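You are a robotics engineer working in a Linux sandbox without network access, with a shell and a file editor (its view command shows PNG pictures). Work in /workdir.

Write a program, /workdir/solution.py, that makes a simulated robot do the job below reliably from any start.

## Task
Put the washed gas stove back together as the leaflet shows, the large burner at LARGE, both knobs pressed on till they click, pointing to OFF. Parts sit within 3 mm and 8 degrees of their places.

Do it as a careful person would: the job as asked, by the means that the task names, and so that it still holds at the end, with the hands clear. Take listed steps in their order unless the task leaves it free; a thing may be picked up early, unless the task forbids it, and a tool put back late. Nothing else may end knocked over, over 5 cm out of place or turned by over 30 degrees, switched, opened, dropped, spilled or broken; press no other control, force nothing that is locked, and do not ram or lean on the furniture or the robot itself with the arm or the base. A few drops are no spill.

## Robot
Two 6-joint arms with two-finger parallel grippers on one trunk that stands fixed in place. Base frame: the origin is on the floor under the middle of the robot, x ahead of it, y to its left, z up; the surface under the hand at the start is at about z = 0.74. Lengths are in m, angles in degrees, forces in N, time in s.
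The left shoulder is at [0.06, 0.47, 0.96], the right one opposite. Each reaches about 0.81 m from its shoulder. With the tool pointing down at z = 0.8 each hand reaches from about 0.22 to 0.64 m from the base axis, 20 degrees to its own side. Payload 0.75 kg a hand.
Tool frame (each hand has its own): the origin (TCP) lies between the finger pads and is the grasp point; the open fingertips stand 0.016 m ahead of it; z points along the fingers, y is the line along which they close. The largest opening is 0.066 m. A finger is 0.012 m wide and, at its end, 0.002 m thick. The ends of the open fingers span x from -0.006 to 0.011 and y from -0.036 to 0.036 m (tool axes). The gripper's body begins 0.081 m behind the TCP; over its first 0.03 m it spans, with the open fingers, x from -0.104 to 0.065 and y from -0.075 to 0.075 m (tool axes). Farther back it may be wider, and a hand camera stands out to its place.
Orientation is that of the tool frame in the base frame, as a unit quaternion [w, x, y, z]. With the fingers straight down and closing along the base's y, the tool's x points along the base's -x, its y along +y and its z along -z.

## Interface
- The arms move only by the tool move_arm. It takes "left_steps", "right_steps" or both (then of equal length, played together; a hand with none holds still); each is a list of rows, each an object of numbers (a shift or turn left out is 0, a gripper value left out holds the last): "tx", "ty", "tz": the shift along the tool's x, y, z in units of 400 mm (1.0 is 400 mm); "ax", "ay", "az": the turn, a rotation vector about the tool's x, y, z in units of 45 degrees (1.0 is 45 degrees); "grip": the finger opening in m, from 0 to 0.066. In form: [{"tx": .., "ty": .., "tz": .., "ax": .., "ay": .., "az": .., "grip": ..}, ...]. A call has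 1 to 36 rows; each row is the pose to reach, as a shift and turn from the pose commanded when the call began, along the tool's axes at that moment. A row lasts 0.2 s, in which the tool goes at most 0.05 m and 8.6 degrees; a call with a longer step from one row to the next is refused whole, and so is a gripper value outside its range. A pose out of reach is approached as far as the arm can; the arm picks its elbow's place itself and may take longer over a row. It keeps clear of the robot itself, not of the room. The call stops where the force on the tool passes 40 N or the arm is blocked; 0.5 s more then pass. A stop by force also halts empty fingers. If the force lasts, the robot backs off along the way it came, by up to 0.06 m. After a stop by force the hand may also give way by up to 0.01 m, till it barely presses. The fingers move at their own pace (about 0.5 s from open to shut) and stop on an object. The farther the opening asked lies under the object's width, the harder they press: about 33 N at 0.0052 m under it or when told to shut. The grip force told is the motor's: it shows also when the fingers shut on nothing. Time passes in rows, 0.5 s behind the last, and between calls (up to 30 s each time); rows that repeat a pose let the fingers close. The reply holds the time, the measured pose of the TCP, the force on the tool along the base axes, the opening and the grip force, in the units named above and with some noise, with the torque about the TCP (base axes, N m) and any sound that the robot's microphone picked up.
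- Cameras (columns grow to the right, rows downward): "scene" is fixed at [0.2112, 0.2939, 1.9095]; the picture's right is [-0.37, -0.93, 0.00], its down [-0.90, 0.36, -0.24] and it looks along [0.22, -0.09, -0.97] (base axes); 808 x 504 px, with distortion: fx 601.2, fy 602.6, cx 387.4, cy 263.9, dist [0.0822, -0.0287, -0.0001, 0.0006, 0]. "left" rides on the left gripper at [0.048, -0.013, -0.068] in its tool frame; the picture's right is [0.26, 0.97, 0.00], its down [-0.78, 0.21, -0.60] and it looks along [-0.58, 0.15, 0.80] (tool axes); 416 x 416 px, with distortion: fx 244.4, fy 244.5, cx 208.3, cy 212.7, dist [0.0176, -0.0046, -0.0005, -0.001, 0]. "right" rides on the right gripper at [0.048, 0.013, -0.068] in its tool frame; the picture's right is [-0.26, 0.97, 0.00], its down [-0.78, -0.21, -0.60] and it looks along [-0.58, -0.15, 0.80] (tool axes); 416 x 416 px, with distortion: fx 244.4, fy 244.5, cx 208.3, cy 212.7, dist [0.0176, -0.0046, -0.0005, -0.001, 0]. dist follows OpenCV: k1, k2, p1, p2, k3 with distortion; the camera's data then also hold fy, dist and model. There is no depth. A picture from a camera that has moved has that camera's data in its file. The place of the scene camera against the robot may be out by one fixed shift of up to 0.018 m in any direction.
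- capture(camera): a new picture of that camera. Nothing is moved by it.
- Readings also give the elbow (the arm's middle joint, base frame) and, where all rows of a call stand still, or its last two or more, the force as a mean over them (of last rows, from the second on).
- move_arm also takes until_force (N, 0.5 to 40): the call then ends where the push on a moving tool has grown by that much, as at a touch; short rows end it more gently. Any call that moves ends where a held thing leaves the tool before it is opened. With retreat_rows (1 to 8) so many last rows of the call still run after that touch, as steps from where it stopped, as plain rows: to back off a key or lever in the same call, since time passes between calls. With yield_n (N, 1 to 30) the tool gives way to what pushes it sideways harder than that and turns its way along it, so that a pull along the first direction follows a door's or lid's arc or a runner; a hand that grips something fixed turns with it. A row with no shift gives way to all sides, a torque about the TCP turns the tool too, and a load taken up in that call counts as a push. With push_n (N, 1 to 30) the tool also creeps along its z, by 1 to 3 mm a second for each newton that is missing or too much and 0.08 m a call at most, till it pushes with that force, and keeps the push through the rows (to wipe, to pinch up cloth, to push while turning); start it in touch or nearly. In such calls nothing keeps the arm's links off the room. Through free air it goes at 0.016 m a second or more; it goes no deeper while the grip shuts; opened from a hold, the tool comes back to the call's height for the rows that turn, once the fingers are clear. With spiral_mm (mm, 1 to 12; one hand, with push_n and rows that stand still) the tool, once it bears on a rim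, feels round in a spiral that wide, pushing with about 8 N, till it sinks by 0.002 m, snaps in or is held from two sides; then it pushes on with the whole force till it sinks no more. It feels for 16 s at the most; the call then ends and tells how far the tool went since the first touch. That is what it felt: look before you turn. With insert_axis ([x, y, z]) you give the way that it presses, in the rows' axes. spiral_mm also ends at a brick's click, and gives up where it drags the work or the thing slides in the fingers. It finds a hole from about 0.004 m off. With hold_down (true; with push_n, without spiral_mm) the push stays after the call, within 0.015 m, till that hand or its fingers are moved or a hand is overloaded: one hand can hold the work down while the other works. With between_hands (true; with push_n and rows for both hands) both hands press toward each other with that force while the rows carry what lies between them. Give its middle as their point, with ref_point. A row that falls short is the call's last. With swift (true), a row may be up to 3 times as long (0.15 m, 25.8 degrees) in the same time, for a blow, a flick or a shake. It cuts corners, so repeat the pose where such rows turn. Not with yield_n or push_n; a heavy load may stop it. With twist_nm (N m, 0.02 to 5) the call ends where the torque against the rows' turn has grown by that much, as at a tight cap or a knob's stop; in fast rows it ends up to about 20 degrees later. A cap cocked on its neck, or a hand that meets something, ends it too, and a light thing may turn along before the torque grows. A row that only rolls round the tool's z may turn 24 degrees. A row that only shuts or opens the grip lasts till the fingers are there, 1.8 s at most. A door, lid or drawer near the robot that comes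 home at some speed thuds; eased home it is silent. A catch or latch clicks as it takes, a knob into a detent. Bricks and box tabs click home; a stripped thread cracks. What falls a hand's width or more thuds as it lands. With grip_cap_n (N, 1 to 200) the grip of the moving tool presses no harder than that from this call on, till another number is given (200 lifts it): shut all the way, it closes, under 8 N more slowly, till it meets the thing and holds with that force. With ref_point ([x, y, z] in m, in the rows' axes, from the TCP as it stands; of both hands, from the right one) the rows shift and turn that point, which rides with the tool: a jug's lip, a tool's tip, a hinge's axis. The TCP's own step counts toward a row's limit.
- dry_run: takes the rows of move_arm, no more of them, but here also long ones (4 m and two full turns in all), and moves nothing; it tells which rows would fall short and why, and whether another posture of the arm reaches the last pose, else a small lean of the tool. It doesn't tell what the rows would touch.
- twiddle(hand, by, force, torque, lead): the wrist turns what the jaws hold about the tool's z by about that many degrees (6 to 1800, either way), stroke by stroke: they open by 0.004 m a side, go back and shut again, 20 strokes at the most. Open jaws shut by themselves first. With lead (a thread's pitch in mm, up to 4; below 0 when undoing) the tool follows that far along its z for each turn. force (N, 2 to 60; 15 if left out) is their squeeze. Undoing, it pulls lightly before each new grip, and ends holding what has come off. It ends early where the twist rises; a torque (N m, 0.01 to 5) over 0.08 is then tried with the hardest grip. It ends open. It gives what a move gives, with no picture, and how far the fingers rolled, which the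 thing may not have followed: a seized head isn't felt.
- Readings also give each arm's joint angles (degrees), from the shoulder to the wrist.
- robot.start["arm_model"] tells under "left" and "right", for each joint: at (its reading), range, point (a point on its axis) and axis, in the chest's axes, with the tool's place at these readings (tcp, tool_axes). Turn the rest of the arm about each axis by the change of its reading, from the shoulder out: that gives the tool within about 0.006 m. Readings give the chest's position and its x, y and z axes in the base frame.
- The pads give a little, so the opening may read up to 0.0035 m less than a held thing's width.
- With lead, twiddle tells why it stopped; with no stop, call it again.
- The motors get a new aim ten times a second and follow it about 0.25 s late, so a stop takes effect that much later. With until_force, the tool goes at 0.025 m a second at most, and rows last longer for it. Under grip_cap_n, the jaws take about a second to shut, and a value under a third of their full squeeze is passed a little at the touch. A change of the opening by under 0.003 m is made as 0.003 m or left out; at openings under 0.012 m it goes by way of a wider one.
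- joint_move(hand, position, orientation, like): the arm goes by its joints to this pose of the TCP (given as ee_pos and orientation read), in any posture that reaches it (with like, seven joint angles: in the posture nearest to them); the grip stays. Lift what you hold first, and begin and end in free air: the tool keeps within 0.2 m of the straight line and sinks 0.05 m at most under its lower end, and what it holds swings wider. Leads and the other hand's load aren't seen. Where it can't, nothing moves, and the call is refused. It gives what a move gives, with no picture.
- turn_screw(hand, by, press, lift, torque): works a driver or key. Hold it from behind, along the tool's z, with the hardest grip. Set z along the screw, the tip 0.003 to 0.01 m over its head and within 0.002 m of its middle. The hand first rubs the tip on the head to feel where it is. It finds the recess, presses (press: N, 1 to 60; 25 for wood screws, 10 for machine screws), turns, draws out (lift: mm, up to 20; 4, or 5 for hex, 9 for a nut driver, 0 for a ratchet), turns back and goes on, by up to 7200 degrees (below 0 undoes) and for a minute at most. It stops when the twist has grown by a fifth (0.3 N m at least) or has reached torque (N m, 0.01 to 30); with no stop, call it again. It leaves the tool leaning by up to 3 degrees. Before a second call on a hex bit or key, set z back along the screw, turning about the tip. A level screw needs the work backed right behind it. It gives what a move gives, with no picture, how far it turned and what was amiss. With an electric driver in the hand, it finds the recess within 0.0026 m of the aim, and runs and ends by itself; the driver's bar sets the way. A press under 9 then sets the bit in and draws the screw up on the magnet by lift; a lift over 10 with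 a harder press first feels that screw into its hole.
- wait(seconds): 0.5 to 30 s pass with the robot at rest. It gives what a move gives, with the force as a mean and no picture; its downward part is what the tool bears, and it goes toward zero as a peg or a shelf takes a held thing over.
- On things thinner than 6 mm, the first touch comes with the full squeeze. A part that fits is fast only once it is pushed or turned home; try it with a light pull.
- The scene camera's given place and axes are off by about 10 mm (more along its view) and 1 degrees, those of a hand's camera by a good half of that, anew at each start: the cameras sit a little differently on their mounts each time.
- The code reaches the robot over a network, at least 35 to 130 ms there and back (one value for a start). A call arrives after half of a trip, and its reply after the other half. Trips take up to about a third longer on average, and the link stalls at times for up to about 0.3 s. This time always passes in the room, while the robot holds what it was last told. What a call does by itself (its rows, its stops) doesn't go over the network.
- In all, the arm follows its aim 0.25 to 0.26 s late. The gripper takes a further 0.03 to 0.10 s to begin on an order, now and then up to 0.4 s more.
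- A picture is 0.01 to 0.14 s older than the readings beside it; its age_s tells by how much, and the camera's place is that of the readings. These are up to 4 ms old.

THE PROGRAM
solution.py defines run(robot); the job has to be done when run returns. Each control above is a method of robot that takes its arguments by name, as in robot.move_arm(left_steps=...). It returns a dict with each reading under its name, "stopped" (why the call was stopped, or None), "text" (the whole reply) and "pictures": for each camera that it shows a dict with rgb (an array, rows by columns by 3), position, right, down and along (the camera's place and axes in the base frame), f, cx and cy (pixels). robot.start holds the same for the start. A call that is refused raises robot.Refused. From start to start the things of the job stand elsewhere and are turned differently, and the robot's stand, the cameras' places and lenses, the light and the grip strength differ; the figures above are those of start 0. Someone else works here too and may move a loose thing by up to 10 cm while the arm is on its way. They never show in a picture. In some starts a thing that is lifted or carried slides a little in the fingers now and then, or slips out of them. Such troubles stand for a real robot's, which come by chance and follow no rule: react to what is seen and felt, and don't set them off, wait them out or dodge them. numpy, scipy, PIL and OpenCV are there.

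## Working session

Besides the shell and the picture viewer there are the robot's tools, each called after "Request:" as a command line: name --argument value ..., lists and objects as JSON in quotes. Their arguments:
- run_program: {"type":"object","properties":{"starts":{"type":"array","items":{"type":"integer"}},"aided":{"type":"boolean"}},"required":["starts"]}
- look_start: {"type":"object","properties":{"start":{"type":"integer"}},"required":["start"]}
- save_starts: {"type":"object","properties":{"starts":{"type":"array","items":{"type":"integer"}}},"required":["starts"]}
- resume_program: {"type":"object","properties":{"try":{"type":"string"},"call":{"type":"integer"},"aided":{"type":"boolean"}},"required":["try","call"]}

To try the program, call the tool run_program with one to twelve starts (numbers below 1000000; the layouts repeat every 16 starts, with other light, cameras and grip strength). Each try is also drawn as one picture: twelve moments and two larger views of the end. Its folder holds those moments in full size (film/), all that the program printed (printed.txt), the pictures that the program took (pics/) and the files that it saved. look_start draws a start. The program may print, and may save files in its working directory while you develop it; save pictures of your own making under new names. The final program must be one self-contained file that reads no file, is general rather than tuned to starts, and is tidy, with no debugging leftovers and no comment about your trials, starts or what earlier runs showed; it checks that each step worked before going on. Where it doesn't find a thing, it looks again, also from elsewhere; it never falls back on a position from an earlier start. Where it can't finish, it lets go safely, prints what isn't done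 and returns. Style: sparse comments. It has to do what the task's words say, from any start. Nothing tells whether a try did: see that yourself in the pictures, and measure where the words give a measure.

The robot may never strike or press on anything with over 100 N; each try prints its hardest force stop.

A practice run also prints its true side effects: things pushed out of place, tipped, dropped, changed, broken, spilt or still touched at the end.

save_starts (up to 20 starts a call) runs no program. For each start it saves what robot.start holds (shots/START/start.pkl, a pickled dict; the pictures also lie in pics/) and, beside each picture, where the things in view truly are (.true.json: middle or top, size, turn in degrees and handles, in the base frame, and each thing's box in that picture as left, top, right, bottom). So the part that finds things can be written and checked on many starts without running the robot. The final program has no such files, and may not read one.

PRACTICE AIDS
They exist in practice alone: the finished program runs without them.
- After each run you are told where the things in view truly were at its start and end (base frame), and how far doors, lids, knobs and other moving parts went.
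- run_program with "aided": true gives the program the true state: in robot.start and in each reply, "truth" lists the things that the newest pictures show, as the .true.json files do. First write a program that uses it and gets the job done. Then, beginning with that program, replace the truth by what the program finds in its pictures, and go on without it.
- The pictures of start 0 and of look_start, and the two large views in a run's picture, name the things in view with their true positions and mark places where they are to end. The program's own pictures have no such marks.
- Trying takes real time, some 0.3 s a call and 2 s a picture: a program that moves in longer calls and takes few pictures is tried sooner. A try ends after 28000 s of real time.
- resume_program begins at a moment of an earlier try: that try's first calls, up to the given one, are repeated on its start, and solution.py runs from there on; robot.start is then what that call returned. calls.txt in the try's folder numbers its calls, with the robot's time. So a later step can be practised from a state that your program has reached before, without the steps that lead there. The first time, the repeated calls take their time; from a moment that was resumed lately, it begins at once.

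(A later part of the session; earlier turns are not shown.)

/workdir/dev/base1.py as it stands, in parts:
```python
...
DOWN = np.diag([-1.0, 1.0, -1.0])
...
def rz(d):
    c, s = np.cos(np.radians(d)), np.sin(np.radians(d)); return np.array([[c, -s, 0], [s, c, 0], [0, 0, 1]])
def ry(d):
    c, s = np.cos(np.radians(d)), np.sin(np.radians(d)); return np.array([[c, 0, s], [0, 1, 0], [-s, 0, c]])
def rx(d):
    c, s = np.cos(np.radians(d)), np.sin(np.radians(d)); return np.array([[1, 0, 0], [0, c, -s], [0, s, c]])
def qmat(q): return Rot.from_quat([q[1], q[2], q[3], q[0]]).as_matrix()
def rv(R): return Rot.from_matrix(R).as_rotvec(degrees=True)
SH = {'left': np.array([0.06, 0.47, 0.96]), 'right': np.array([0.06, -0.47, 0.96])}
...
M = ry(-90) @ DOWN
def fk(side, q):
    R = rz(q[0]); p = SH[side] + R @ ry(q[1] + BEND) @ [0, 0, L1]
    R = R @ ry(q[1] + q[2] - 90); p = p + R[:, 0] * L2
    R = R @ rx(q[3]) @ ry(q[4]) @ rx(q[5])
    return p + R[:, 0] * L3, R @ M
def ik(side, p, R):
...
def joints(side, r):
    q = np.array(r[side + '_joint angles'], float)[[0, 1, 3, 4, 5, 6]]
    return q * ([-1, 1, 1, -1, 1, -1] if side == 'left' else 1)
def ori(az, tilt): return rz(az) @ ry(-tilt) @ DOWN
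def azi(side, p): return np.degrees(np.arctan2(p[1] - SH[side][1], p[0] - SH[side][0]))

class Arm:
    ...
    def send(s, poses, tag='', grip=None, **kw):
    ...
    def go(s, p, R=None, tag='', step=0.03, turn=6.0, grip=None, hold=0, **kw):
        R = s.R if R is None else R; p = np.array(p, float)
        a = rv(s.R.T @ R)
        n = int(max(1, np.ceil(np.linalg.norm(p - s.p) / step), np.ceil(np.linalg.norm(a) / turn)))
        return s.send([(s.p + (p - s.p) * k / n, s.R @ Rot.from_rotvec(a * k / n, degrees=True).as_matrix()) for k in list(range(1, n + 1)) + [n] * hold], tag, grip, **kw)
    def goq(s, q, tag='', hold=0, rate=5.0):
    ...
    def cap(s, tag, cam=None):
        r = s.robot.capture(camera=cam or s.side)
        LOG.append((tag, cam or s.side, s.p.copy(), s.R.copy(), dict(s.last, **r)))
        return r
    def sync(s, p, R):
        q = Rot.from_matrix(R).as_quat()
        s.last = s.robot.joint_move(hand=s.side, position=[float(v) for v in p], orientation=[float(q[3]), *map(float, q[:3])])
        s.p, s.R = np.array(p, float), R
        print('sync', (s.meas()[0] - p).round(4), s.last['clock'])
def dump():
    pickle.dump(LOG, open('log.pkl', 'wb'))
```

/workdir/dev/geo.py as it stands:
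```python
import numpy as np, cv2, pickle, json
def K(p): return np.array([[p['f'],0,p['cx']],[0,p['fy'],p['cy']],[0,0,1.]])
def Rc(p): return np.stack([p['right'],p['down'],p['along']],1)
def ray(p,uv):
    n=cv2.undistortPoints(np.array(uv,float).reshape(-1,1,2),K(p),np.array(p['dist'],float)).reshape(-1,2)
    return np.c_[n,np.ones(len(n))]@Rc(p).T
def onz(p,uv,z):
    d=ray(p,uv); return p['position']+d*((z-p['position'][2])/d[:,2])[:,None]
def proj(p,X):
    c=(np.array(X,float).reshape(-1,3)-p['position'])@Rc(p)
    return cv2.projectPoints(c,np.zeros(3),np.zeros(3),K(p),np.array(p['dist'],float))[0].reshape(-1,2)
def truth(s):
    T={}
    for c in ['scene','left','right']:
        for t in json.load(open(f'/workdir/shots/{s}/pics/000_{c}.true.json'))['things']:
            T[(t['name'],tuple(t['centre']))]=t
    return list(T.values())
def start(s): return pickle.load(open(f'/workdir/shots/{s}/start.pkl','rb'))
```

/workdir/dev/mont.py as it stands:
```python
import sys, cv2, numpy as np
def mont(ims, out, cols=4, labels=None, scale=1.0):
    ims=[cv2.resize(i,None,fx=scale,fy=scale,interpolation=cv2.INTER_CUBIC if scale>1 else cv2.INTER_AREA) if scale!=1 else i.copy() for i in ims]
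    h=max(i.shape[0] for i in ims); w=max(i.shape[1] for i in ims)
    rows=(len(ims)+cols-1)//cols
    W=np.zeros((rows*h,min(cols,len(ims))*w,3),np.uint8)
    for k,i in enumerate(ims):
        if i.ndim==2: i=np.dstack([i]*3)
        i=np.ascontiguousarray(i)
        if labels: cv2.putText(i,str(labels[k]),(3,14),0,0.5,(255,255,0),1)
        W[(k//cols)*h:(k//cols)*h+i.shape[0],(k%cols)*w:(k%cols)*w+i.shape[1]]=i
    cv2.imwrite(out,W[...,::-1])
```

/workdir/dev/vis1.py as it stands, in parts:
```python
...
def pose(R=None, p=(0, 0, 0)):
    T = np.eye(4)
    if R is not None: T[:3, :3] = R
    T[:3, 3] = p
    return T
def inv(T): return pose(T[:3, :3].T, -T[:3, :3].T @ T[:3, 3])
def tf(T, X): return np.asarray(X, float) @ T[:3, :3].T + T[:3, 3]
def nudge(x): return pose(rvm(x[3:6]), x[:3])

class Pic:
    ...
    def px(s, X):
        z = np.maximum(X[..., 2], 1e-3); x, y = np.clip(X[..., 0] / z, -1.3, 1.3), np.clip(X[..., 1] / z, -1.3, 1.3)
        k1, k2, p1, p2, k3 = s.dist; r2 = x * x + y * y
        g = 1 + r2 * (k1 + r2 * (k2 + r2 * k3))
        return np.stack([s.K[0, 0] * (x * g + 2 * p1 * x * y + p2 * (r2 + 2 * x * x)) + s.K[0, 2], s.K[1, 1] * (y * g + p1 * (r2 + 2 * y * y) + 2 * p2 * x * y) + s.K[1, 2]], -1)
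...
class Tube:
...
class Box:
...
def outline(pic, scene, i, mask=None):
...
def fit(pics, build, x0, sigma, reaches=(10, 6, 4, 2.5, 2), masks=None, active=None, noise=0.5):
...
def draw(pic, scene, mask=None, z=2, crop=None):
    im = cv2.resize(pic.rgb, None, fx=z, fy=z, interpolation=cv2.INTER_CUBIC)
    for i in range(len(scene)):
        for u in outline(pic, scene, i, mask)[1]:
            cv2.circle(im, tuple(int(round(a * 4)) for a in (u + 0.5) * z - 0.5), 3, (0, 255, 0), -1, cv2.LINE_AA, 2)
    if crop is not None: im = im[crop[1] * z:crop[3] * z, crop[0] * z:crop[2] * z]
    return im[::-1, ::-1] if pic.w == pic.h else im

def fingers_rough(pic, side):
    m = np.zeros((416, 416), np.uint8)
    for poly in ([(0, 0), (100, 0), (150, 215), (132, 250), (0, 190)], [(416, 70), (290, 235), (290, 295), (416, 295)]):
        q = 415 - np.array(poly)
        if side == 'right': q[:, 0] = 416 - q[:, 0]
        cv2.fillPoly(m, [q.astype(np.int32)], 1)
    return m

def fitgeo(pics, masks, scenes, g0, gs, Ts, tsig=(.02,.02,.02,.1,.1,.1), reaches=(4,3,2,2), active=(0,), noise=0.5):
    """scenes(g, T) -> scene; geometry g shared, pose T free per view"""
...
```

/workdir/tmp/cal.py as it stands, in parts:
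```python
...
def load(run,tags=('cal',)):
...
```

View /workdir/tmp/a.png

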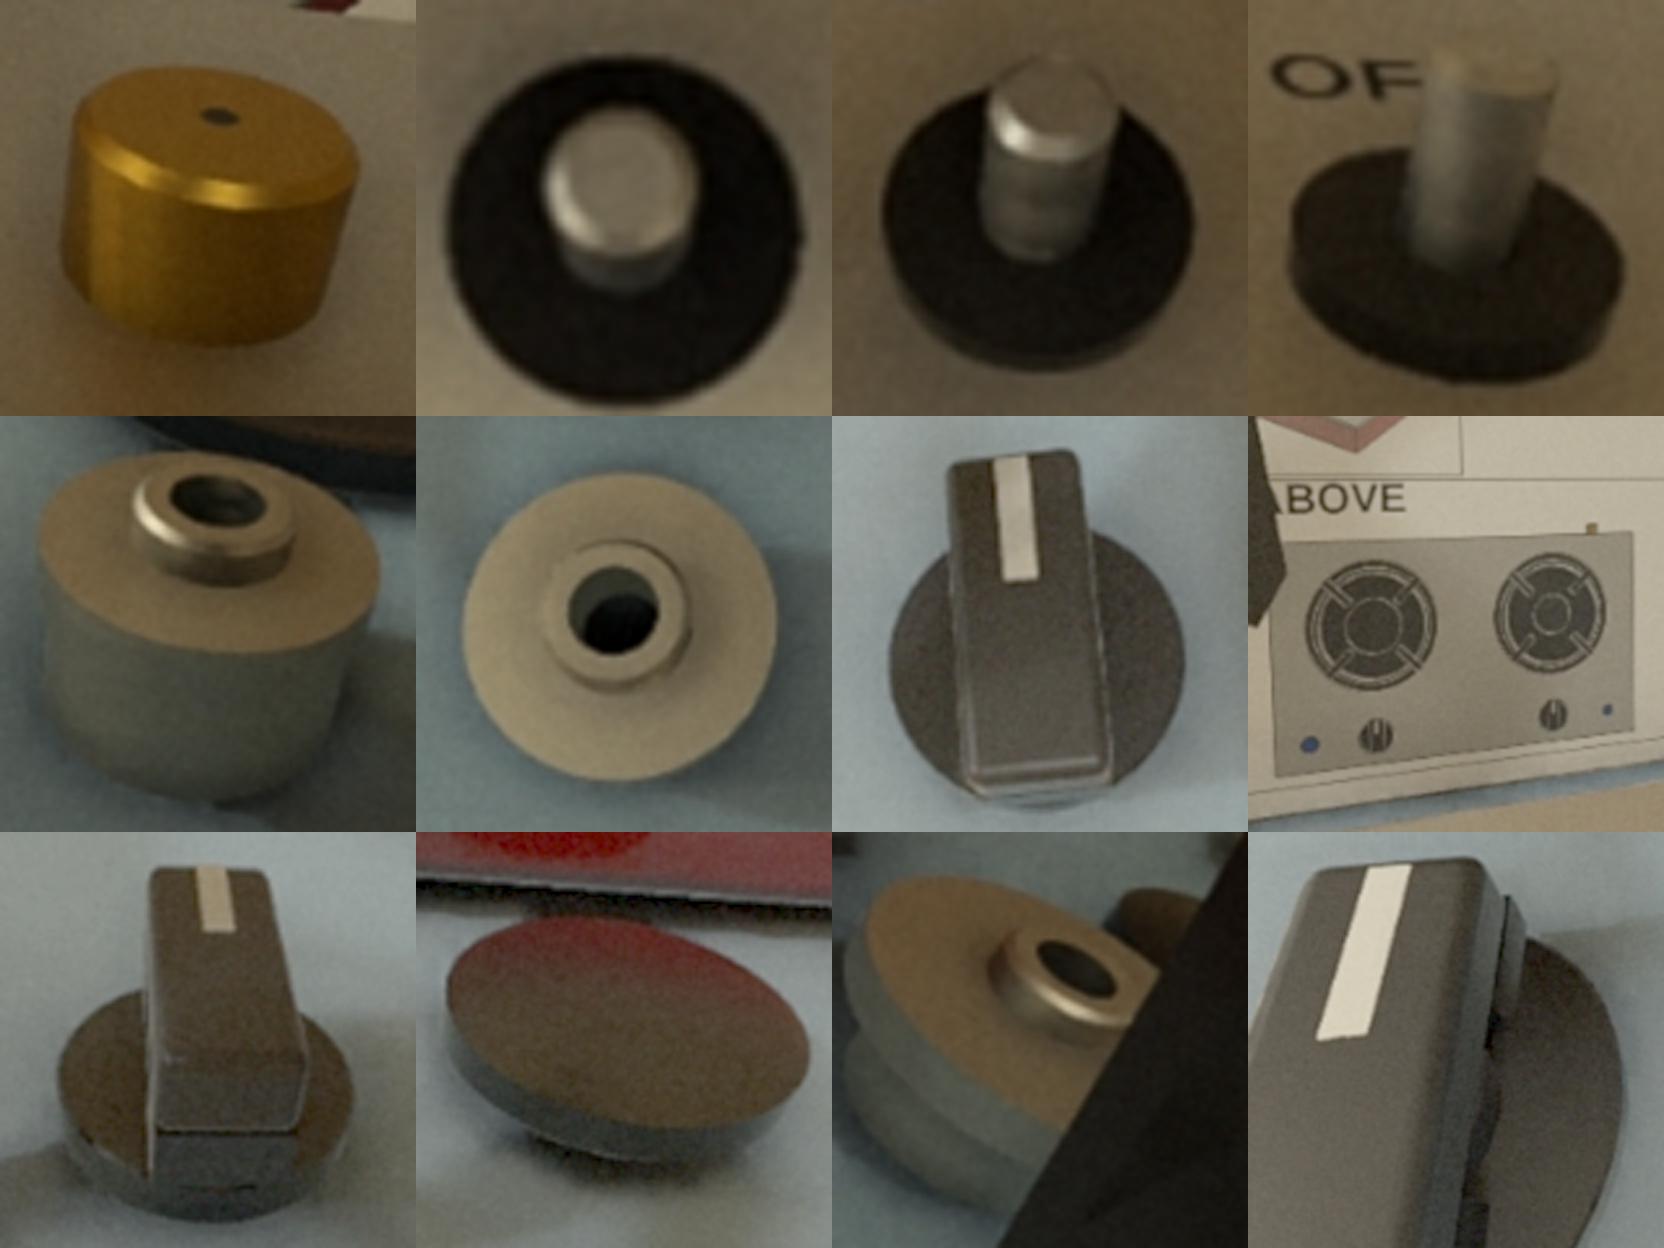

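```bash
cd /workdir; cat > tmp/cal3.py <<'EOF'
import sys; sys.path.insert(0,'tmp')
from cal import *
np.set_printoptions(suppress=True,linewidth=170,precision=2)
TS,V=pickle.load(open(sys.argv[1],'rb'))
side=sys.argv[2]; V=[v for v in V if v['side']==side]
def axes(side,q):
    R=B.rz(q[0]); p=B.SH[side]; A=[(p,R[:,2]),(p,R[:,1])]
    p=p+R@B.ry(q[1]+B.BEND)@[0,0,B.L1]; A.append((p,R[:,1]))
    R=R@B.ry(q[1]+q[2]-90); A.append((p,R[:,0])); p=p+R[:,0]*B.L2
    R=R@B.rx(q[3]); A.append((p,R[:,1])); R=R@B.ry(q[4]); A.append((p,R[:,0]))
    return A
def grav(side,q):
    A=axes(side,q); p,R=B.fk(side,q)
    ms=[(1,.8,(A[1][0]*.3+A[2][0]*.7)),(2,.75,(A[2][0]+A[4][0])/2),(4,.2,A[4][0]+R[:,2]*.05),(5,.6,p-R[:,2]*.1-R[:,0]*.03)]
    return np.array([sum(np.cross(c-A[j][0],[0,0,-9.81*m])@A[j][1] for k,m,c in ms if k>=j) for j in range(6)])
D=[]
for v in V:
    r=v['r']; Tt=pose(B.qmat(r[side+'_orientation']),r[side+'_ee_pos']); q=B.joints(side,r)
    D.append((q,v['pic'].T,inv(v['T']),grav(side,q),inv(Tt)@v['pic'].T))
print('mount',np.mean([d[4][:3,3] for d in D],0)*1e3,np.std([d[4][:3,3] for d in D],0)*1e3)
print('grav',np.mean([d[3] for d in D],0),np.std([d[3] for d in D],0))
def model(x,d):
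    q,Tc,_,g,_=d
    p0,R0=B.fk(side,q); p1,R1=B.fk(side,q+x[:6]+x[6:12]*g)
    return pose(R1,p1)@inv(pose(R0,p0))@Tc@nudge(x[12:18]*[1e-3,1e-3,1e-3,.01745,.01745,.01745])
def res(x,sig):
    S=TS@nudge(np.r_[x[18:21]*1e-3,0,0,x[21]*.01745]); out=[]
    for d in D:
        C=model(x,d); M=S@d[2]; E=M@inv(C); pt=tf(C,[0,0,.2])
        out.append(np.r_[(tf(E,pt)-pt)*1e3,B.rv(E[:3,:3])*5])
    return np.r_[np.concatenate(out),x/sig]
for name,sig in [('off',[3]*6+[1e-4]*6+[5]*3+[.7]*3+[1,1,3,.5]),('off+sag',[3]*6+[2]*6+[5]*3+[.7]*3+[1,1,3,.5])]:
    o=least_squares(res,np.zeros(22),args=(np.array(sig),),loss='soft_l1'); x=o.x
    r=o.fun[:-22].reshape(-1,6)/[1,1,1,5,5,5]
    print(name,'off',x[:6],'sag',x[6:12],'mount',x[12:18],'stove',x[18:],'\n rms',np.sqrt((r**2).mean(0)),np.median(abs(r),0))
if len(sys.argv)>3:
  for d,rr in zip(D,r): print(rr,d[3])
EOF
python3 tmp/cal3.py tmp/cal4b.pkl left 1
```

```text
mount [ 47.73 -13.74 -67.86] [0.77 0.31 0.36]
grav [ 0.    7.57  3.48  0.04  0.16 -0.  ] [0.   1.12 0.17 0.25 0.1  0.02]
off off [ 1.55 -0.37  0.17 -2.89  1.37  0.64] sag [ 0. -0. -0.  0.  0.  0.] mount [-4.4  -3.96  3.32 -0.28 -0.    0.15] stove [-3.54  1.98  1.   -0.16] 
 rms [1.31 1.92 1.73 0.59 0.56 0.63] [0.58 1.07 1.18 0.3  0.21 0.23]
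off+sag off [ 1.59  0.12  0.28 -2.98  1.43  0.57] sag [ 0.   -0.03 -0.06  1.26  0.9  -0.07] mount [-5.01 -5.37  5.26 -0.68  0.02  0.17] stove [-3.58  1.83 -2.37 -0.1 ] 
 rms [1.28 2.2  1.82 0.55 0.5  0.56] [0.57 1.1  1.01 0.43 0.22 0.2 ]
[-0.03  0.04 -0.26  0.74 -0.05  0.45] [ 0.    8.83  3.58 -0.17  0.13  0.  ]
[ 0.22 -0.09 -0.6  -0.11 -0.03 -0.16] [ 0.    8.77  3.52  0.01  0.13 -0.  ]
[-0.57  0.74 -0.36 -0.07 -0.01 -0.03] [ 0.    8.15  3.62  0.24  0.22 -0.02]
[ 0.56 -0.44 -2.38  0.04 -0.21  0.  ] [ 0.    7.85  3.45  0.05  0.02 -0.01]
[ 1.77  0.61 -1.38 -0.51 -0.13 -0.31] [0.   5.6  3.62 0.02 0.25 0.  ]
[ 0.49  1.51  1.56 -1.04  0.82 -0.54] [ 0.    8.6   3.69 -0.19  0.23  0.  ]
[ 2.43 -8.64  1.68  1.26  1.21  1.9 ] [ 0.    7.01  3.17 -0.38  0.03 -0.05]
[-1.1  -2.59 -0.73 -0.01  0.32  0.52] [ 0.    8.72  3.34  0.48 -0.09  0.06]
[ 0.05 -0.01 -0.91 -0.28 -0.34  0.  ] [ 0.    5.86  3.57  0.16  0.27 -0.01]
[-1.33 -0.32 -0.39  0.24  0.03  0.01] [0.   8.58 3.62 0.19 0.16 0.01]
[-0.04  1.28 -0.22  0.1   0.23  0.23] [ 0.    6.11  3.04  0.4  -0.04 -0.02]
[ 0.43  1.26 -1.04 -0.2  -0.05 -0.1 ] [ 0.    6.81  3.47  0.28  0.2  -0.02]
[-0.59 -2.13  0.87  0.54 -0.1   0.52] [ 0.    8.66  3.48 -0.17  0.09  0.  ]
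[ 0.26 -0.81  2.68  0.78  0.63  0.13] [ 0.    6.94  3.48 -0.16  0.28 -0.02]
[ 0.82  1.17 -1.69 -0.42  0.06 -0.2 ] [ 0.    7.57  3.46  0.26  0.24 -0.04]
[ 0.23  1.81  1.45 -0.81  0.6  -0.57] [ 0.    8.6   3.69 -0.15  0.23  0.  ]
[ 3.56 -1.51 -3.54 -0.44  0.03 -0.13] [ 0.    5.1   3.13  0.33  0.1  -0.01]
[ 2.43  0.31  0.2  -0.7   0.32 -0.64] [ 0.    6.31  3.5  -0.13  0.25  0.02]
[-1.37 -0.22  0.97  0.13  0.24  0.12] [ 0.    9.02  3.63 -0.05  0.18  0.  ]
[-0.44  0.63  1.43  0.24 -0.54  0.08] [0.   7.05 3.35 0.39 0.04 0.02]
[ 1.3  -2.3   0.12  0.63 -0.09  0.47] [ 0.    9.31  3.62 -0.39  0.16 -0.02]
[-0.76 -2.11 -1.89 -0.18 -0.19  0.11] [0.   8.01 3.44 0.39 0.07 0.  ]
[-0.44  1.03  0.7  -0.49  0.26 -0.21] [ 0.    7.52  3.67  0.04  0.31 -0.03]
[-2.24 -3.13  4.32  0.58  1.23  0.46] [ 0.    7.41  3.44 -0.26  0.27 -0.04]
[-0.07 -0.45 -0.18  0.01 -0.13 -0.07] [0.   7.35 3.56 0.16 0.21 0.01]
[-0.41  2.09  4.31 -0.78  1.08 -1.38] [ 0.    7.18  3.37 -0.29  0.17  0.05]
```

```bash
cd /workdir; cat dev/base1.py - > solution.py <<'EOF'

def look(a, tag, tgt, back, tilt, daz=0, roll=0, up=0.0):
    s = a.side
    R = ori(azi(s, tgt) + daz, tilt) @ rz(roll)
    p = np.array(tgt) - R @ np.array([-0.58, 0.15 if s == 'left' else -0.15, 0.80]) * back + [0, 0, up + 0.012]
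    q = ik(s, p, R)
    if q is None or not (25 < q[2] < 145 and q[1] < 66 and 12 < q[4] < 120 and abs(q[3]) < 90 and abs(q[5]) < 170):
        print('skip', tag); return
    if np.linalg.norm(p - a.p) > 0.1 and a.p[2] < 0.9:
        for h in (0.06, 0.04):
            if ik(s, a.p + [0, 0, h], a.R) is not None: a.go(a.p + [0, 0, h]); break
    if np.linalg.norm(p - a.p) > 0.1 and ik(s, p + [0, 0, 0.05], R) is not None: a.goq(ik(s, p + [0, 0, 0.05], R), rate=6)
    a.goq(q, tag, hold=2, rate=6); a.cap(tag)

def run(robot):
    A = {s: Arm(robot, s) for s in ('left', 'right')}
    T = {}
    for t in robot.start['truth']: T.setdefault(t['name'], []).append(np.array(t['centre']))
    S = T['table-top gas stove'][0]
    park = {'left': [0.30, 0.5, 1.0], 'right': [0.30, -0.5, 1.0]}
    try:
        for s in A: A[s].sync(park[s], DOWN)
        a = A['left']; a.cap('scene', 'scene')
        p0 = np.array([0.55, 0.17, 0.86]); a.goq(ik('left', p0 + [0, 0, 0.06], ori(-30, 0))); a.go(p0, hold=1)
        for w in (0.066, 0.05, 0.035, 0.02, 0.01, 0.0):
            a.go(a.p, grip=w, hold=4, tag='fing'); a.cap(f'fing')
        a.go(a.p + [0, 0, 0.04], grip=0.066)
        p0 = S + [0.022, -0.10, 0.075]; R0 = ori(azi('left', p0), 35); q0 = ik('left', p0, R0)
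        a.goq(ik('left', p0 + [0, 0, 0.03], R0), 'far')
        sg = np.sign(ik('left', p0 - [0, 0, 0.01], R0) - q0); sg[[0, 3, 5]] = 1
        print('stroke', ik('left', p0 - [0, 0, 0.01], R0) - q0)
        for d in ([0, 0, 0], [0, 0, 0], [2, 0, 0], [2, 2, 0], [0, -2, 0], [-2, 0, 1], [0, 0, 0]):
            q = ik('left', p0 + np.array(d) * 1e-3, R0)
            pre = q - sg * [1.0, 2.5, 2.0, 2, 2, 2]
            a.send([fk('left', pre + (q - pre) * f) for f in (0, 0, 0.25, 0.5, 0.75, 1, 1)], f'rep {d}'); a.cap('rep')
        for k in range(3):
            a.last = robot.wait(seconds=2); print(a.last['left_ee_pos'])
        for k in range(4):
            a.go(a.p - [0, 0, 0.004], tag='down', hold=1); a.cap('rep')
        a.go(a.p + [0, 0, 0.06])
        for n in ['small burner base', 'stove knob', 'large burner cap', 'large flame ring', 'small flame ring', 'small burner cap', 'drip pan', 'pan support']:
            c = min(T[n], key=lambda c: np.linalg.norm(c - SH['left'])); big = n in ('drip pan', 'pan support')
            look(a, n, c, 0.11 if big else 0.05, -20, up=0.005)
            look(a, n, c, 0.11 if big else 0.05, 0, 50, up=0.01)
            look(a, n, c, 0.11 if big else 0.05, 20, -50, up=0.025)
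            if big: look(a, n, c, 0.11, 25, 10, up=0.02)
        a.go(a.p + [0, 0, 0.05]); a.goq(ik('left', [0.42, 0.12, 0.95], ori(-30, 0)))
        b = A['right']
        c = T['large burner base'][0]
        for tl, dz, up in ((-20, 0, 0.005), (0, 50, 0.01), (20, -50, 0.025), (30, 0, 0.02)): look(b, 'large burner base', c, 0.05, tl, dz, up=up)
        b.go(b.p + [0, 0, 0.08])
        b.goq(ik('right', [0.40, -0.06, 0.94], ori(65, 45)), hold=2); b.cap('other')
        a.go(a.p, ori(10, 0), hold=2); b.cap('other')
        a.go(a.p, ori(-90, 0), hold=2); b.cap('other')
        a.go(a.p, ori(-140, 0), hold=2); b.cap('other')
    finally:
        dump()
EOF
```

```text
(no output)
```

Request:
run_program --starts '[0]' --aided true

```text
start 0: the program ran to its end; ended at 191 s after 120 calls; force stops 0; side effects: none; picture: runs/007_start0/film.png
truly, at the start (base frame, m): table-top gas stove middle [0.597, 0.169, 0.782], turned -91.0 degrees; drip pan middle [0.454, 0.502, 0.752], turned -171.0 degrees; large burner base middle [0.338, -0.151, 0.761], turned 139.0 degrees; large flame ring middle [0.418, 0.113, 0.752], turned -135.0 degrees; large burner cap middle [0.361, 0.377, 0.754], turned -91.0 degrees; pan support middle [0.678, 0.507, 0.776], turned 49.0 degrees; drip pan middle [0.452, -0.129, 0.752], turned -91.0 degrees; small burner base middle [0.387, 0.282, 0.761], turned -146.0 degrees; small flame ring middle [0.305, 0.069, 0.752], turned -24.0 degrees; small burner cap middle [0.32, 0.169, 0.754], turned -177.0 degrees; pan support middle [0.646, -0.194, 0.776], turned -59.0 degrees; stove knob middle [0.315, 0.313, 0.758], turned -15.0 degrees; stove knob middle [0.372, -0.004, 0.758], turned -165.0 degrees; blue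 work board middle [0.622, 0.168, 0.743], turned -91.0 degrees; tomato carton middle [0.39, 0.711, 0.759], turned -4.0 degrees
truly, at the end (base frame, m): table-top gas stove middle [0.597, 0.169, 0.782], turned -91.0 degrees; drip pan middle [0.454, 0.502, 0.752], turned -171.0 degrees; large burner base middle [0.338, -0.151, 0.761], turned 139.0 degrees; large flame ring middle [0.418, 0.113, 0.752], turned -135.0 degrees; large burner cap middle [0.361, 0.377, 0.754], turned -91.0 degrees; pan support middle [0.678, 0.507, 0.776], turned 49.0 degrees; drip pan middle [0.452, -0.129, 0.752], turned -91.0 degrees; small burner base middle [0.387, 0.282, 0.761], turned -146.0 degrees; small flame ring middle [0.305, 0.069, 0.752], turned -24.0 degrees; small burner cap middle [0.32, 0.169, 0.754], turned -177.0 degrees; pan support middle [0.646, -0.194, 0.776], turned -59.0 degrees; stove knob middle [0.315, 0.313, 0.758], turned -15.0 degrees; stove knob middle [0.372, -0.004, 0.758], turned -165.0 degrees; blue work board middle [0.622, 0.168, 0.743], turned -91.0 degrees; leaflet middle [0.845, 0.165, 0.879], turned -91.0 degrees
 0.4, 0.9] 0.0659 
drip pan l 140.3 [0.4305 0.4404 0.862 ] err [-3.6  0.8 -8.2] dq [ 0.06  1.19  0.19 -0.    0.22  0.11] F [1.9, 0.3, 0.2] 0.0659 
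 l 141.5 [0.4305 0.4404 0.922 ] err [ -6.8   1.4 -11.9] dq [ 0.06  1.25  0.89 -0.    0.26  0.11] F [0.0, 0.4, -0.3] 0.0659 
 l 147.1 [0.379  0.5545 0.8999] err [-1.  -1.9 -7. ] dq [-0.37  1.26 -0.02  0.28 -0.07 -0.57] F [1.3, 0.4, 0.1] 0.0659 
drip pan l 148.4 [0.379  0.5545 0.8499] err [-1.1 -1.2 -1.6] dq [-0.17  0.2   0.2   0.07 -0.23  0.06] F [0.8, -0.5, 1.3] 0.0659 
skip drip pan
skip pan support
skip pan support
 l 149.4 [0.379  0.5545 0.9099] err [ -5.4  -3.4 -10. ] dq [-0.17  1.01  1.09 -0.08 -0.35  0.01] F [-0.7, 0.3, 0.2] 0.0659 
 l 152.0 [0.6041 0.5611 0.9239] err [-4.4  0.3 -9.3] dq [ 0.09  0.6   0.61  0.38  0.35 -0.05] F [-3.9, -0.8, -1.0] 0.0659 
pan support l 153.3 [0.6041 0.5611 0.8739] err [-1.6  2.  -5.4] dq [ 0.09  0.7  -0.31  0.67  0.44 -0.49] F [1.1, 0.4, 0.6] 0.0659 
pan support l 157.5 [0.5894 0.4689 0.8608] err [ -4.3   2.9 -17.2] dq [ 0.35  1.83 -0.04 -0.27  0.17  0.82] F [4.2, -1.1, -1.4] 0.0659 
 l 158.5 [0.5894 0.4689 0.9108] err [ -7.8   2.5 -23.1] dq [ 0.25  1.72  1.25  0.15 -0.36 -0.11] F [0.6, 0.0, -1.3] 0.0659 
 l 161.1 [0.42 0.12 0.95] err [-2.5  0.9 -7.9] dq [-0.31  0.78  0.24  0.3   0.28 -0.51] F [-2.8, 2.9, 0.2] 0.0659 
 r 163.8 [ 0.3234 -0.1563  0.8755] err [-2.  -3.3 -2.5] dq [-0.13  0.3   0.33 -0.01  0.47 -0.32] F [-2.3, -1.0, 1.2] 0.0659 
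large burner base r 165.2 [ 0.3234 -0.1563  0.8255] err [ 0.6 -0.5 -0.7] dq [-0.13  0.33 -0.32 -0.01  0.39 -0.18] F [0.5, 0.0, 1.7] 0.0659 
large burner base r 168.0 [ 0.3351 -0.1808  0.823 ] err [ -3.8  -2.6 -10.5] dq [ 0.27  1.55  0.03 -0.3   0.12  0.6 ] F [1.3, 1.7, -1.1] 0.0659 
large burner base r 173.6 [ 0.2972 -0.1427  0.8257] err [  0.3  -5.7 -10. ] dq [-0.6   1.45  0.03  0.59  0.03 -1.1 ] F [1.1, 1.6, -1.3] 0.0659 
skip large burner base
 r 174.8 [ 0.2972 -0.1427  0.9057] err [ -2.1  -7.7 -14.5] dq [-0.2   1.45  1.1  -0.22 -0.19  0.58] F [-0.1, -0.2, -0.7] 0.0659 
 r 181.2 [ 0.4  -0.06  0.94] err [ -4.7  -1.8 -11.2] dq [ 0.24  0.62  0.78  0.2  -0.11 -0.1 ] F [-0.8, -0.5, 0.6] 0.0659 
 l 183.7 [0.42 0.12 0.95] err [-1.2  0.  -8.9] dq [-0.21  1.08 -0.06  0.2   0.28  0.39] F [-0.1, 0.4, 0.2] 0.0659 
 l 188.1 [0.42 0.12 0.95] err [ -1.7   1.  -11. ] dq [-0.11  1.08  0.34  0.2  -0.02 -0.41] F [2.7, -2.2, 0.5] 0.0659 
 l 190.9 [0.42 0.12 0.95] err [ -2.    1.5 -11.3] dq [-0.11  1.08  0.44  0.3   0.08 -0.71] F [0.6, -0.8, -0.5] 0.0659
```

```bash
cd /workdir; grep -E "^(far|rep|down|stroke|\[|fing|sync)" runs/007_start0/printed.txt | cut -c1-150; python3 -c "
import pickle,sys
sys.path.insert(0,'dev')
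from mont import mont
import numpy as np
L=pickle.load(open('runs/007_start0/log.pkl','rb'))
P=[(t,r['pictures'][s]['rgb']) for t,s,p,R,r in L if s in r['pictures'] and s!='scene']
g=lambda i:(255*(i[::-1,::-1]/255.)**0.6).astype(np.uint8)
Q=[x for x in P if x[0] in ('fing','other')]+[x for x in P if x[0]=='pan support']
mont([g(p) for t,p in Q],'tmp/a.png',4,[t for t,p in Q])
"
```

```text
sync [ 0.0001 -0.0011 -0.0039] 1.6
sync [ 0.0003  0.0014 -0.0034] 3.6
fing l 10.8 [0.55 0.17 0.86] err [ -1.9   2.6 -13.4] dq [ 0.18  1.47 -0.08 -0.1   0.21  0.48] F [1.5, -2.0, -0.7] 0.0659 
fing l 12.8 [0.55 0.17 0.86] err [ -1.9   3.  -13.5] dq [ 0.18  1.47 -0.08  0.    0.21  0.28] F [0.3, -0.6, 0.9] 0.05 
fing l 14.6 [0.55 0.17 0.86] err [ -2.1   2.9 -13.7] dq [ 0.18  1.37 -0.08 -0.1   0.21  0.28] F [1.4, -1.5, -0.2] 0.0351 
fing l 16.4 [0.55 0.17 0.86] err [ -1.7   3.3 -13.9] dq [ 0.18  1.37 -0.08  0.1   0.21  0.28] F [1.1, -0.3, -0.5] 0.0199 
fing l 18.0 [0.55 0.17 0.86] err [ -1.9   3.1 -14. ] dq [0.18 1.37 0.02 0.   0.21 0.28] F [1.3, -0.7, -0.1] 0.0101 
fing l 19.8 [0.55 0.17 0.86] err [ -2.2   2.9 -14.1] dq [ 0.18  1.37  0.02 -0.1   0.21  0.28] F [1.5, -1.0, 0.0] 0.0 
far l 23.4 [0.619 0.069 0.887] err [ -0.9   4.2 -15.8] dq [ 0.25  1.44 -0.47  0.1   0.93 -0.3 ] F [0.7, -0.1, 0.1] 0.0659 
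stroke [ 0.00000000e+00  6.97680624e-01  5.91142619e-01 -1.74499072e-16
rep [0, 0, 0] l 25.4 [0.619 0.069 0.857] err [ -3.5  -0.5 -10. ] dq [-0.25  0.63  0.33 -0.1  -0.06 -0.6 ] F [0.5, -0.7, 1.5] 0.0659 
rep [0, 0, 0] l 27.4 [0.619 0.069 0.857] err [-3.1 -1.2 -9.2] dq [-0.15  0.83 -0.27 -0.4   0.44  0.1 ] F [-0.1, -1.0, 0.9] 0.0659 
rep [2, 0, 0] l 29.4 [0.621 0.069 0.857] err [ -3.1   0.8 -10.9] dq [-0.06  0.61  0.54 -0.1  -0.15  0.03] F [0.5, 0.6, 1.1] 0.0659 
rep [2, 2, 0] l 31.4 [0.621 0.071 0.857] err [-4.3  0.4 -9.7] dq [-0.22  0.38  0.71  0.23  0.   -0.6 ] F [0.8, -0.6, 1.8] 0.0659 
rep [0, -2, 0] l 33.6 [0.619 0.067 0.857] err [-5.  -0.6 -9.3] dq [-0.28  0.46  0.45 -0.24  0.29 -0.37] F [1.4, -0.2, 1.0] 0.0659 
rep [-2, 0, 1] l 35.6 [0.617 0.069 0.858] err [-3.2 -0.8 -9.2] dq [-0.13  0.7   0.01 -0.4   0.19  0.17] F [0.0, -1.0, 0.9] 0.0659 
rep [0, 0, 0] l 37.6 [0.619 0.069 0.857] err [-4.4 -1.3 -8.9] dq [-0.25  0.53  0.33 -0.4   0.14  0.1 ] F [1.1, -0.2, 0.4] 0.0659 
[0.6147, 0.0683, 0.8466]
[0.6147, 0.0684, 0.846]
[0.6147, 0.0687, 0.8455]
down l 46.2 [0.619 0.069 0.853] err [-4.1 -0.4 -9.1] dq [-0.15  0.56  0.28 -0.4   0.27  0.2 ] F [-0.8, -0.6, 1.5] 0.0659 
down l 47.3 [0.619 0.069 0.849] err [-3.7 -0.8 -8.7] dq [-0.15  0.57  0.15 -0.4   0.28  0.3 ] F [0.0, -0.1, 0.7] 0.0659 
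down l 48.4 [0.619 0.069 0.845] err [-3.4 -0.6 -8.6] dq [-0.15  0.68  0.13 -0.4   0.28  0.3 ] F [0.6, -0.5, 0.8] 0.0659 
down l 49.4 [0.619 0.069 0.841] err [-4.2  0.2 -9.2] dq [-0.15  0.38  0.64 -0.4  -0.02  0.3 ] F [-0.1, -0.7, 0.9] 0.0659 
```

View /workdir/tmp/a.png

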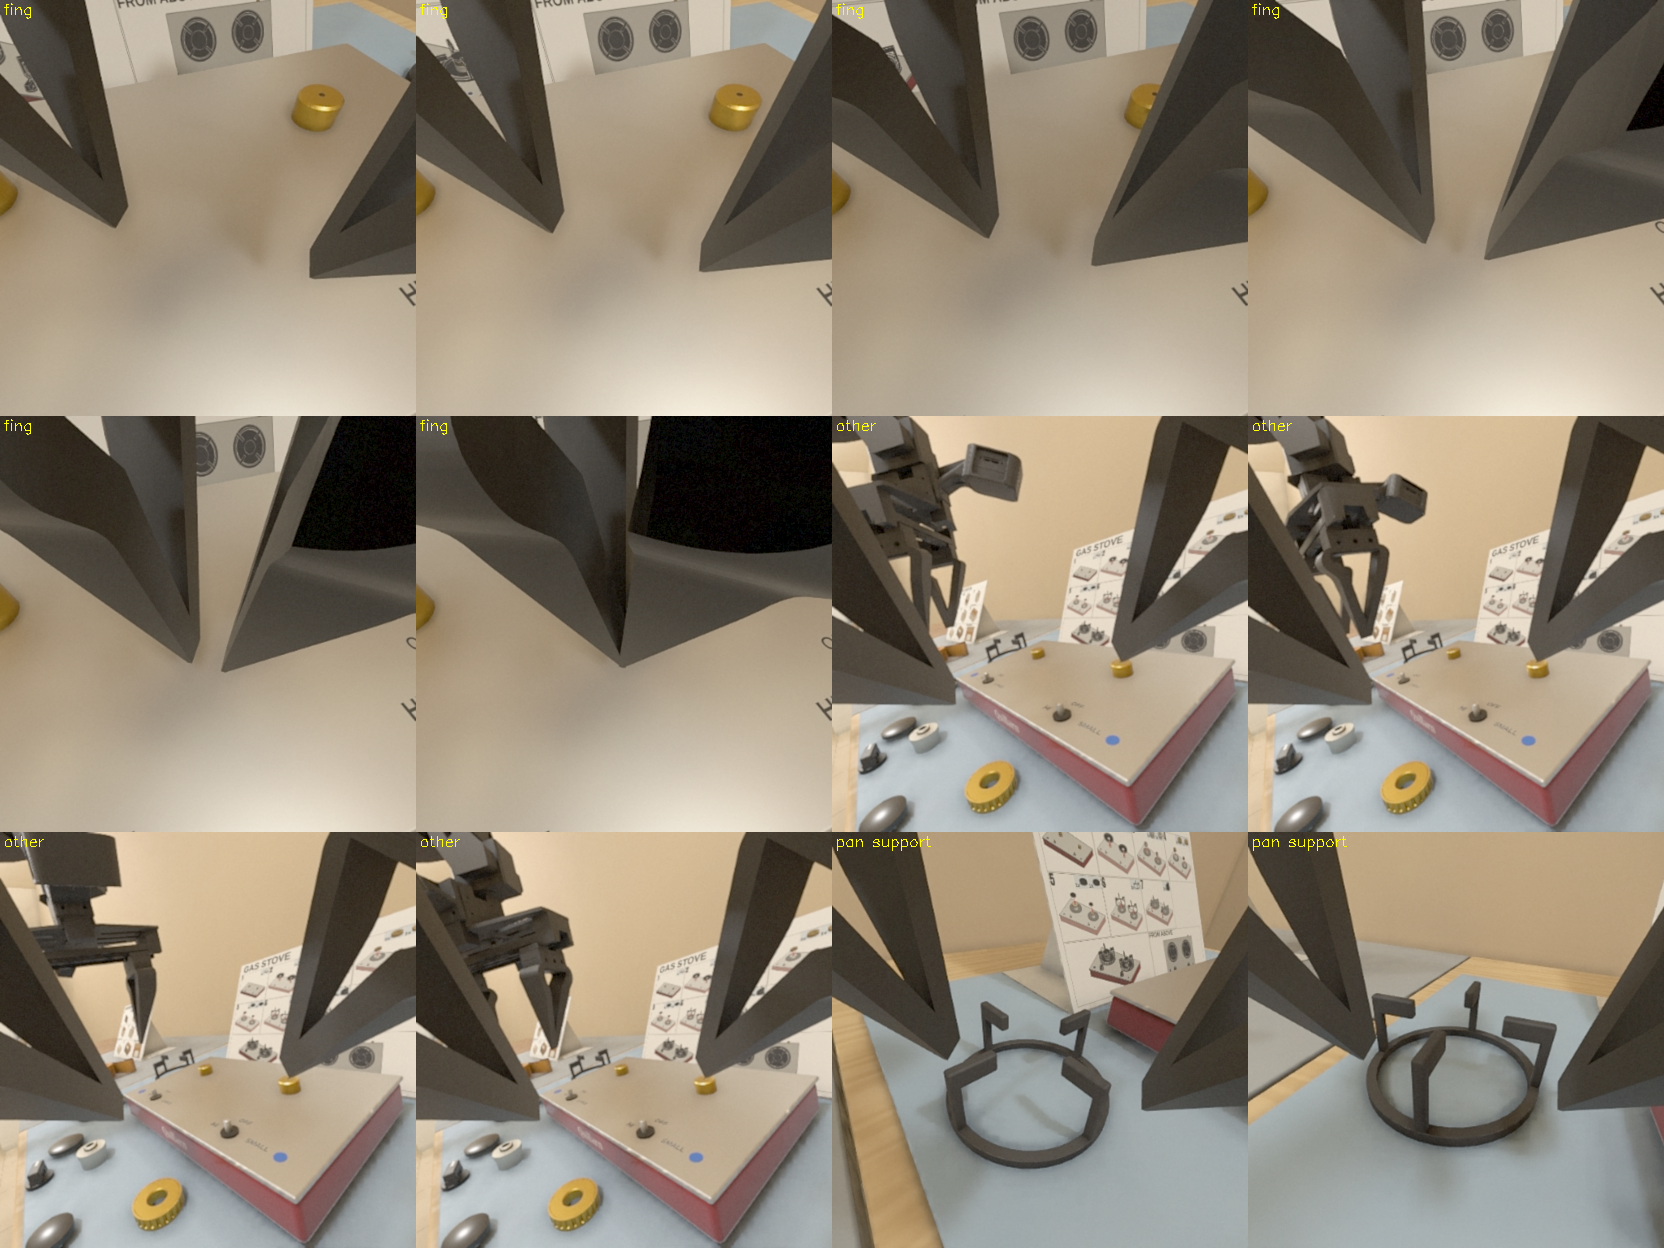

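```bash
cd /workdir; cat > tmp/parts.py <<'EOF'
import sys; sys.path.insert(0,'tmp')
from cal import *
np.set_printoptions(suppress=True,linewidth=170,precision=2)
L=pickle.load(open('runs/007_start0/log.pkl','rb'))
import geo
TR=geo.truth(0)
mm=1e-3
def base(g): 
    rb,zf,rt,zt,rs,zs,rh=g; return [Tube('alu',rb,0,zf),Tube('alu',rt,zf,zt),Tube('alu',rs,zt,zs,rh),Tube('black',rh,zs-1e-4,zs)]
def ring(g): r,h,ri=g; return [Tube('brass',r,0,h,ri)]
def cap(g): r,z0,z1,rs=g; return [Tube('black',r,z0,z1),Tube('black',rs,0,z0)]
def pan(g): r,h,ri,t,rh,r0=g; return [Tube('black',r,0,h,ri),Tube('black',ri,0,t,rh)]
def sup(g):
    ro,ri,h,p0,p1,pw,a0,a1,aw,z0,z1=g
    return [Tube('black',ro,0,h,ri)]+[b for y in (0,90,180,270) for b in (Box('black',(p0,-pw,h),(p1,pw,z0),y),Box('black',(a0,-aw,z0),(a1,aw,z1),y))]
def knob(g):
    r,h,x0,x1,w,z,m0,m1,mw,z0=g
    return [Tube('black',r,z0,h),Box('black',(x0,-w,h),(x1,w,z)),Box('white',(m0,-mw,z),(m1,mw,z+2e-4),n=8)]
M={'small burner base':(base,[20.5,19,21,24,9.3,29.5,5.3],[1,1e-3,1e-2,1,1,.3,1]),'large burner base':(base,[20.5,19,28,24,9.3,29.5,5.3],[1,2,1e-2,1,1,.3,1]),
 'large flame ring':(ring,[26.5,13,10],[.3,.5,1]),'small flame ring':(ring,[19.5,13,10],[.3,.5,1]),
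 'large burner cap':(cap,[29,10,15,14],[.01,2,1,2]),'small burner cap':(cap,[22,10,15,14],[.01,2,1,2]),
 'drip pan':(pan,[59.5,12,57,2,14.5,57],[.01,1,1,1,1,0]),'pan support':(sup,[68,61,8,61,68,3.5,33,68,3.5,49,61],[.3,2,2,2,2,1,3,2,1,3,.3]),
 'stove knob':(knob,[18.5,5,-16.5,16.5,7,24.5,4,16,1.6,0],[.01,2,2,2,1,.5,2,2,.5,0])}
bd=[Box('board',(-.3,-.3,-.006),(.3,.3,0),n=0.6)]
def coarse2(pic,scf,T,mask,yaws):
    f=cv2.GaussianBlur(pic.feat,(0,0),1.5); gx,gy=cv2.Sobel(f,-1,1,0),cv2.Sobel(f,-1,0,1); gx[mask>0]=0; gy[mask>0]=0
    best=(-1,)
    for yaw in yaws:
      for dz in (-.012,-.006,0,.006,.012):
        T1=T@pose(B.rz(yaw),(0,0,dz)); P,uv,n,jump,idx=outline(pic,scf(T1),0)
        S=np.stack(np.meshgrid(np.arange(-24,25,2),np.arange(-24,25,2),[0]),-1).reshape(-1,1,3)*mm
        m=pic.px(tf(T1,P[None]+S)).astype(np.float32)
        g=cv2.remap(gx,m,None,1)*n[None,:,:1]+cv2.remap(gy,m,None,1)*n[None,:,1:]
        sc=(np.clip((g*jump/(jump**2).sum(1)[:,None]).sum(2),0,0.8)*idx[:,1]).sum(1)/idx[:,1].sum(); k=sc.argmax()
        if sc[k]>best[0]: best=(sc[k],T1@pose(None,S[k,0]))
    return best[1]
if __name__=='__main__':
  ims=[]
  for name,(f,g0,gs) in M.items():
    g0=np.array(g0)*mm; pics=[];masks=[];Ts=[]
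    for t,s,p,Rc,r in L:
        if t==name and s in r['pictures']:
            pic=Pic(r['pictures'][s]); m=fingers_rough(pic,s)
            tr=min([x for x in TR if x['name']==name],key=lambda x:np.linalg.norm(x['centre']-p))
            T=inv(pic.T)@pose(B.rz(tr['yaw']),[*tr['centre'][:2],.746])
            scf=lambda T:[(f(g0),T),(bd,T)]
            T=coarse2(pic,scf,T,m,range(0,90,8) if 'supp' in name else range(0,360,15) if 'knob' in name else [0])
            x,info=fit([pic],lambda x:[scf(T@nudge(x))],np.zeros(6),[.01]*3+[.05,.05,.1],(8,6,4,3),[m],[0])
            pics.append(pic);masks.append(m);Ts.append(T@nudge(x))
    g,Ts,sd=fitgeo(pics,masks,lambda g,T,v:[(f(g),T),(bd,T)],g0,np.array(gs)*mm,Ts,tsig=(.02,.02,.02,.02,.02,.1),reaches=(6,5,4,3,2,2))
    print(name,len(pics),g*1e3,sd*1e3)
    for pic,m,T in zip(pics,masks,Ts):
        u=pic.px(tf(T,[0,0,.012])).astype(int); h=int(np.clip(244*(g0[0]+.012)/T[2,3]*1.1,30,120)); u=np.clip(u,h,416-h)
        pic.rgb=(255*(pic.rgb/255.)**0.6).astype(np.uint8)
        ims.append(cv2.resize(draw(pic,[(f(g),T),(bd,T)],m,3,(u[0]-h,u[1]-h,u[0]+h,u[1]+h)),(270,270),interpolation=cv2.INTER_AREA))
  mont(ims,'tmp/a.png',6)
EOF
python3 tmp/parts.py
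```

```text
good 0.966 rms 0.229
small burner base 3 [19.39 19.   21.   23.64  9.3  29.5   5.74] [0.36 0.   0.01 0.44 1.   0.28 0.08]
good 0.962 rms 0.285
large burner base 3 [19.87 22.56 28.   23.84  9.3  29.41  5.62] [0.57 0.9  0.01 0.49 1.   0.28 0.09]
good 0.941 rms 0.358
large flame ring 3 [26.53 12.61 10.98] [0.29 0.37 0.21]
good 0.913 rms 0.371
small flame ring 3 [19.54 12.72 10.53] [0.28 0.37 0.23]
good 0.941 rms 0.201
large burner cap 3 [29.    9.26 15.19 14.  ] [0.01 1.23 0.92 2.  ]
good 0.961 rms 0.247
small burner cap 3 [22.    9.74 15.07 14.  ] [0.01 1.18 0.91 2.  ]
good 0.965 rms 0.245
drip pan 3 [59.5  11.57 57.    1.33 15.38 57.  ] [0.01 0.53 1.   0.6  0.16 0.  ]
good 0.928 rms 0.25
pan support 2 [68.13 61.    9.27 61.78 68.17  3.35 34.48 68.27  3.31 47.12 60.83] [0.28 0.4  0.56 0.34 0.62 0.24 0.31 0.37 0.19 0.45 0.28]
good 0.933 rms 0.206
stove knob 3 [ 18.5    5.15 -17.51  17.51   6.45  24.64   2.73  16.56   1.81   0.  ] [0.01 0.79 0.43 0.48 0.24 0.42 0.4  0.4  0.09 0.  ]
```

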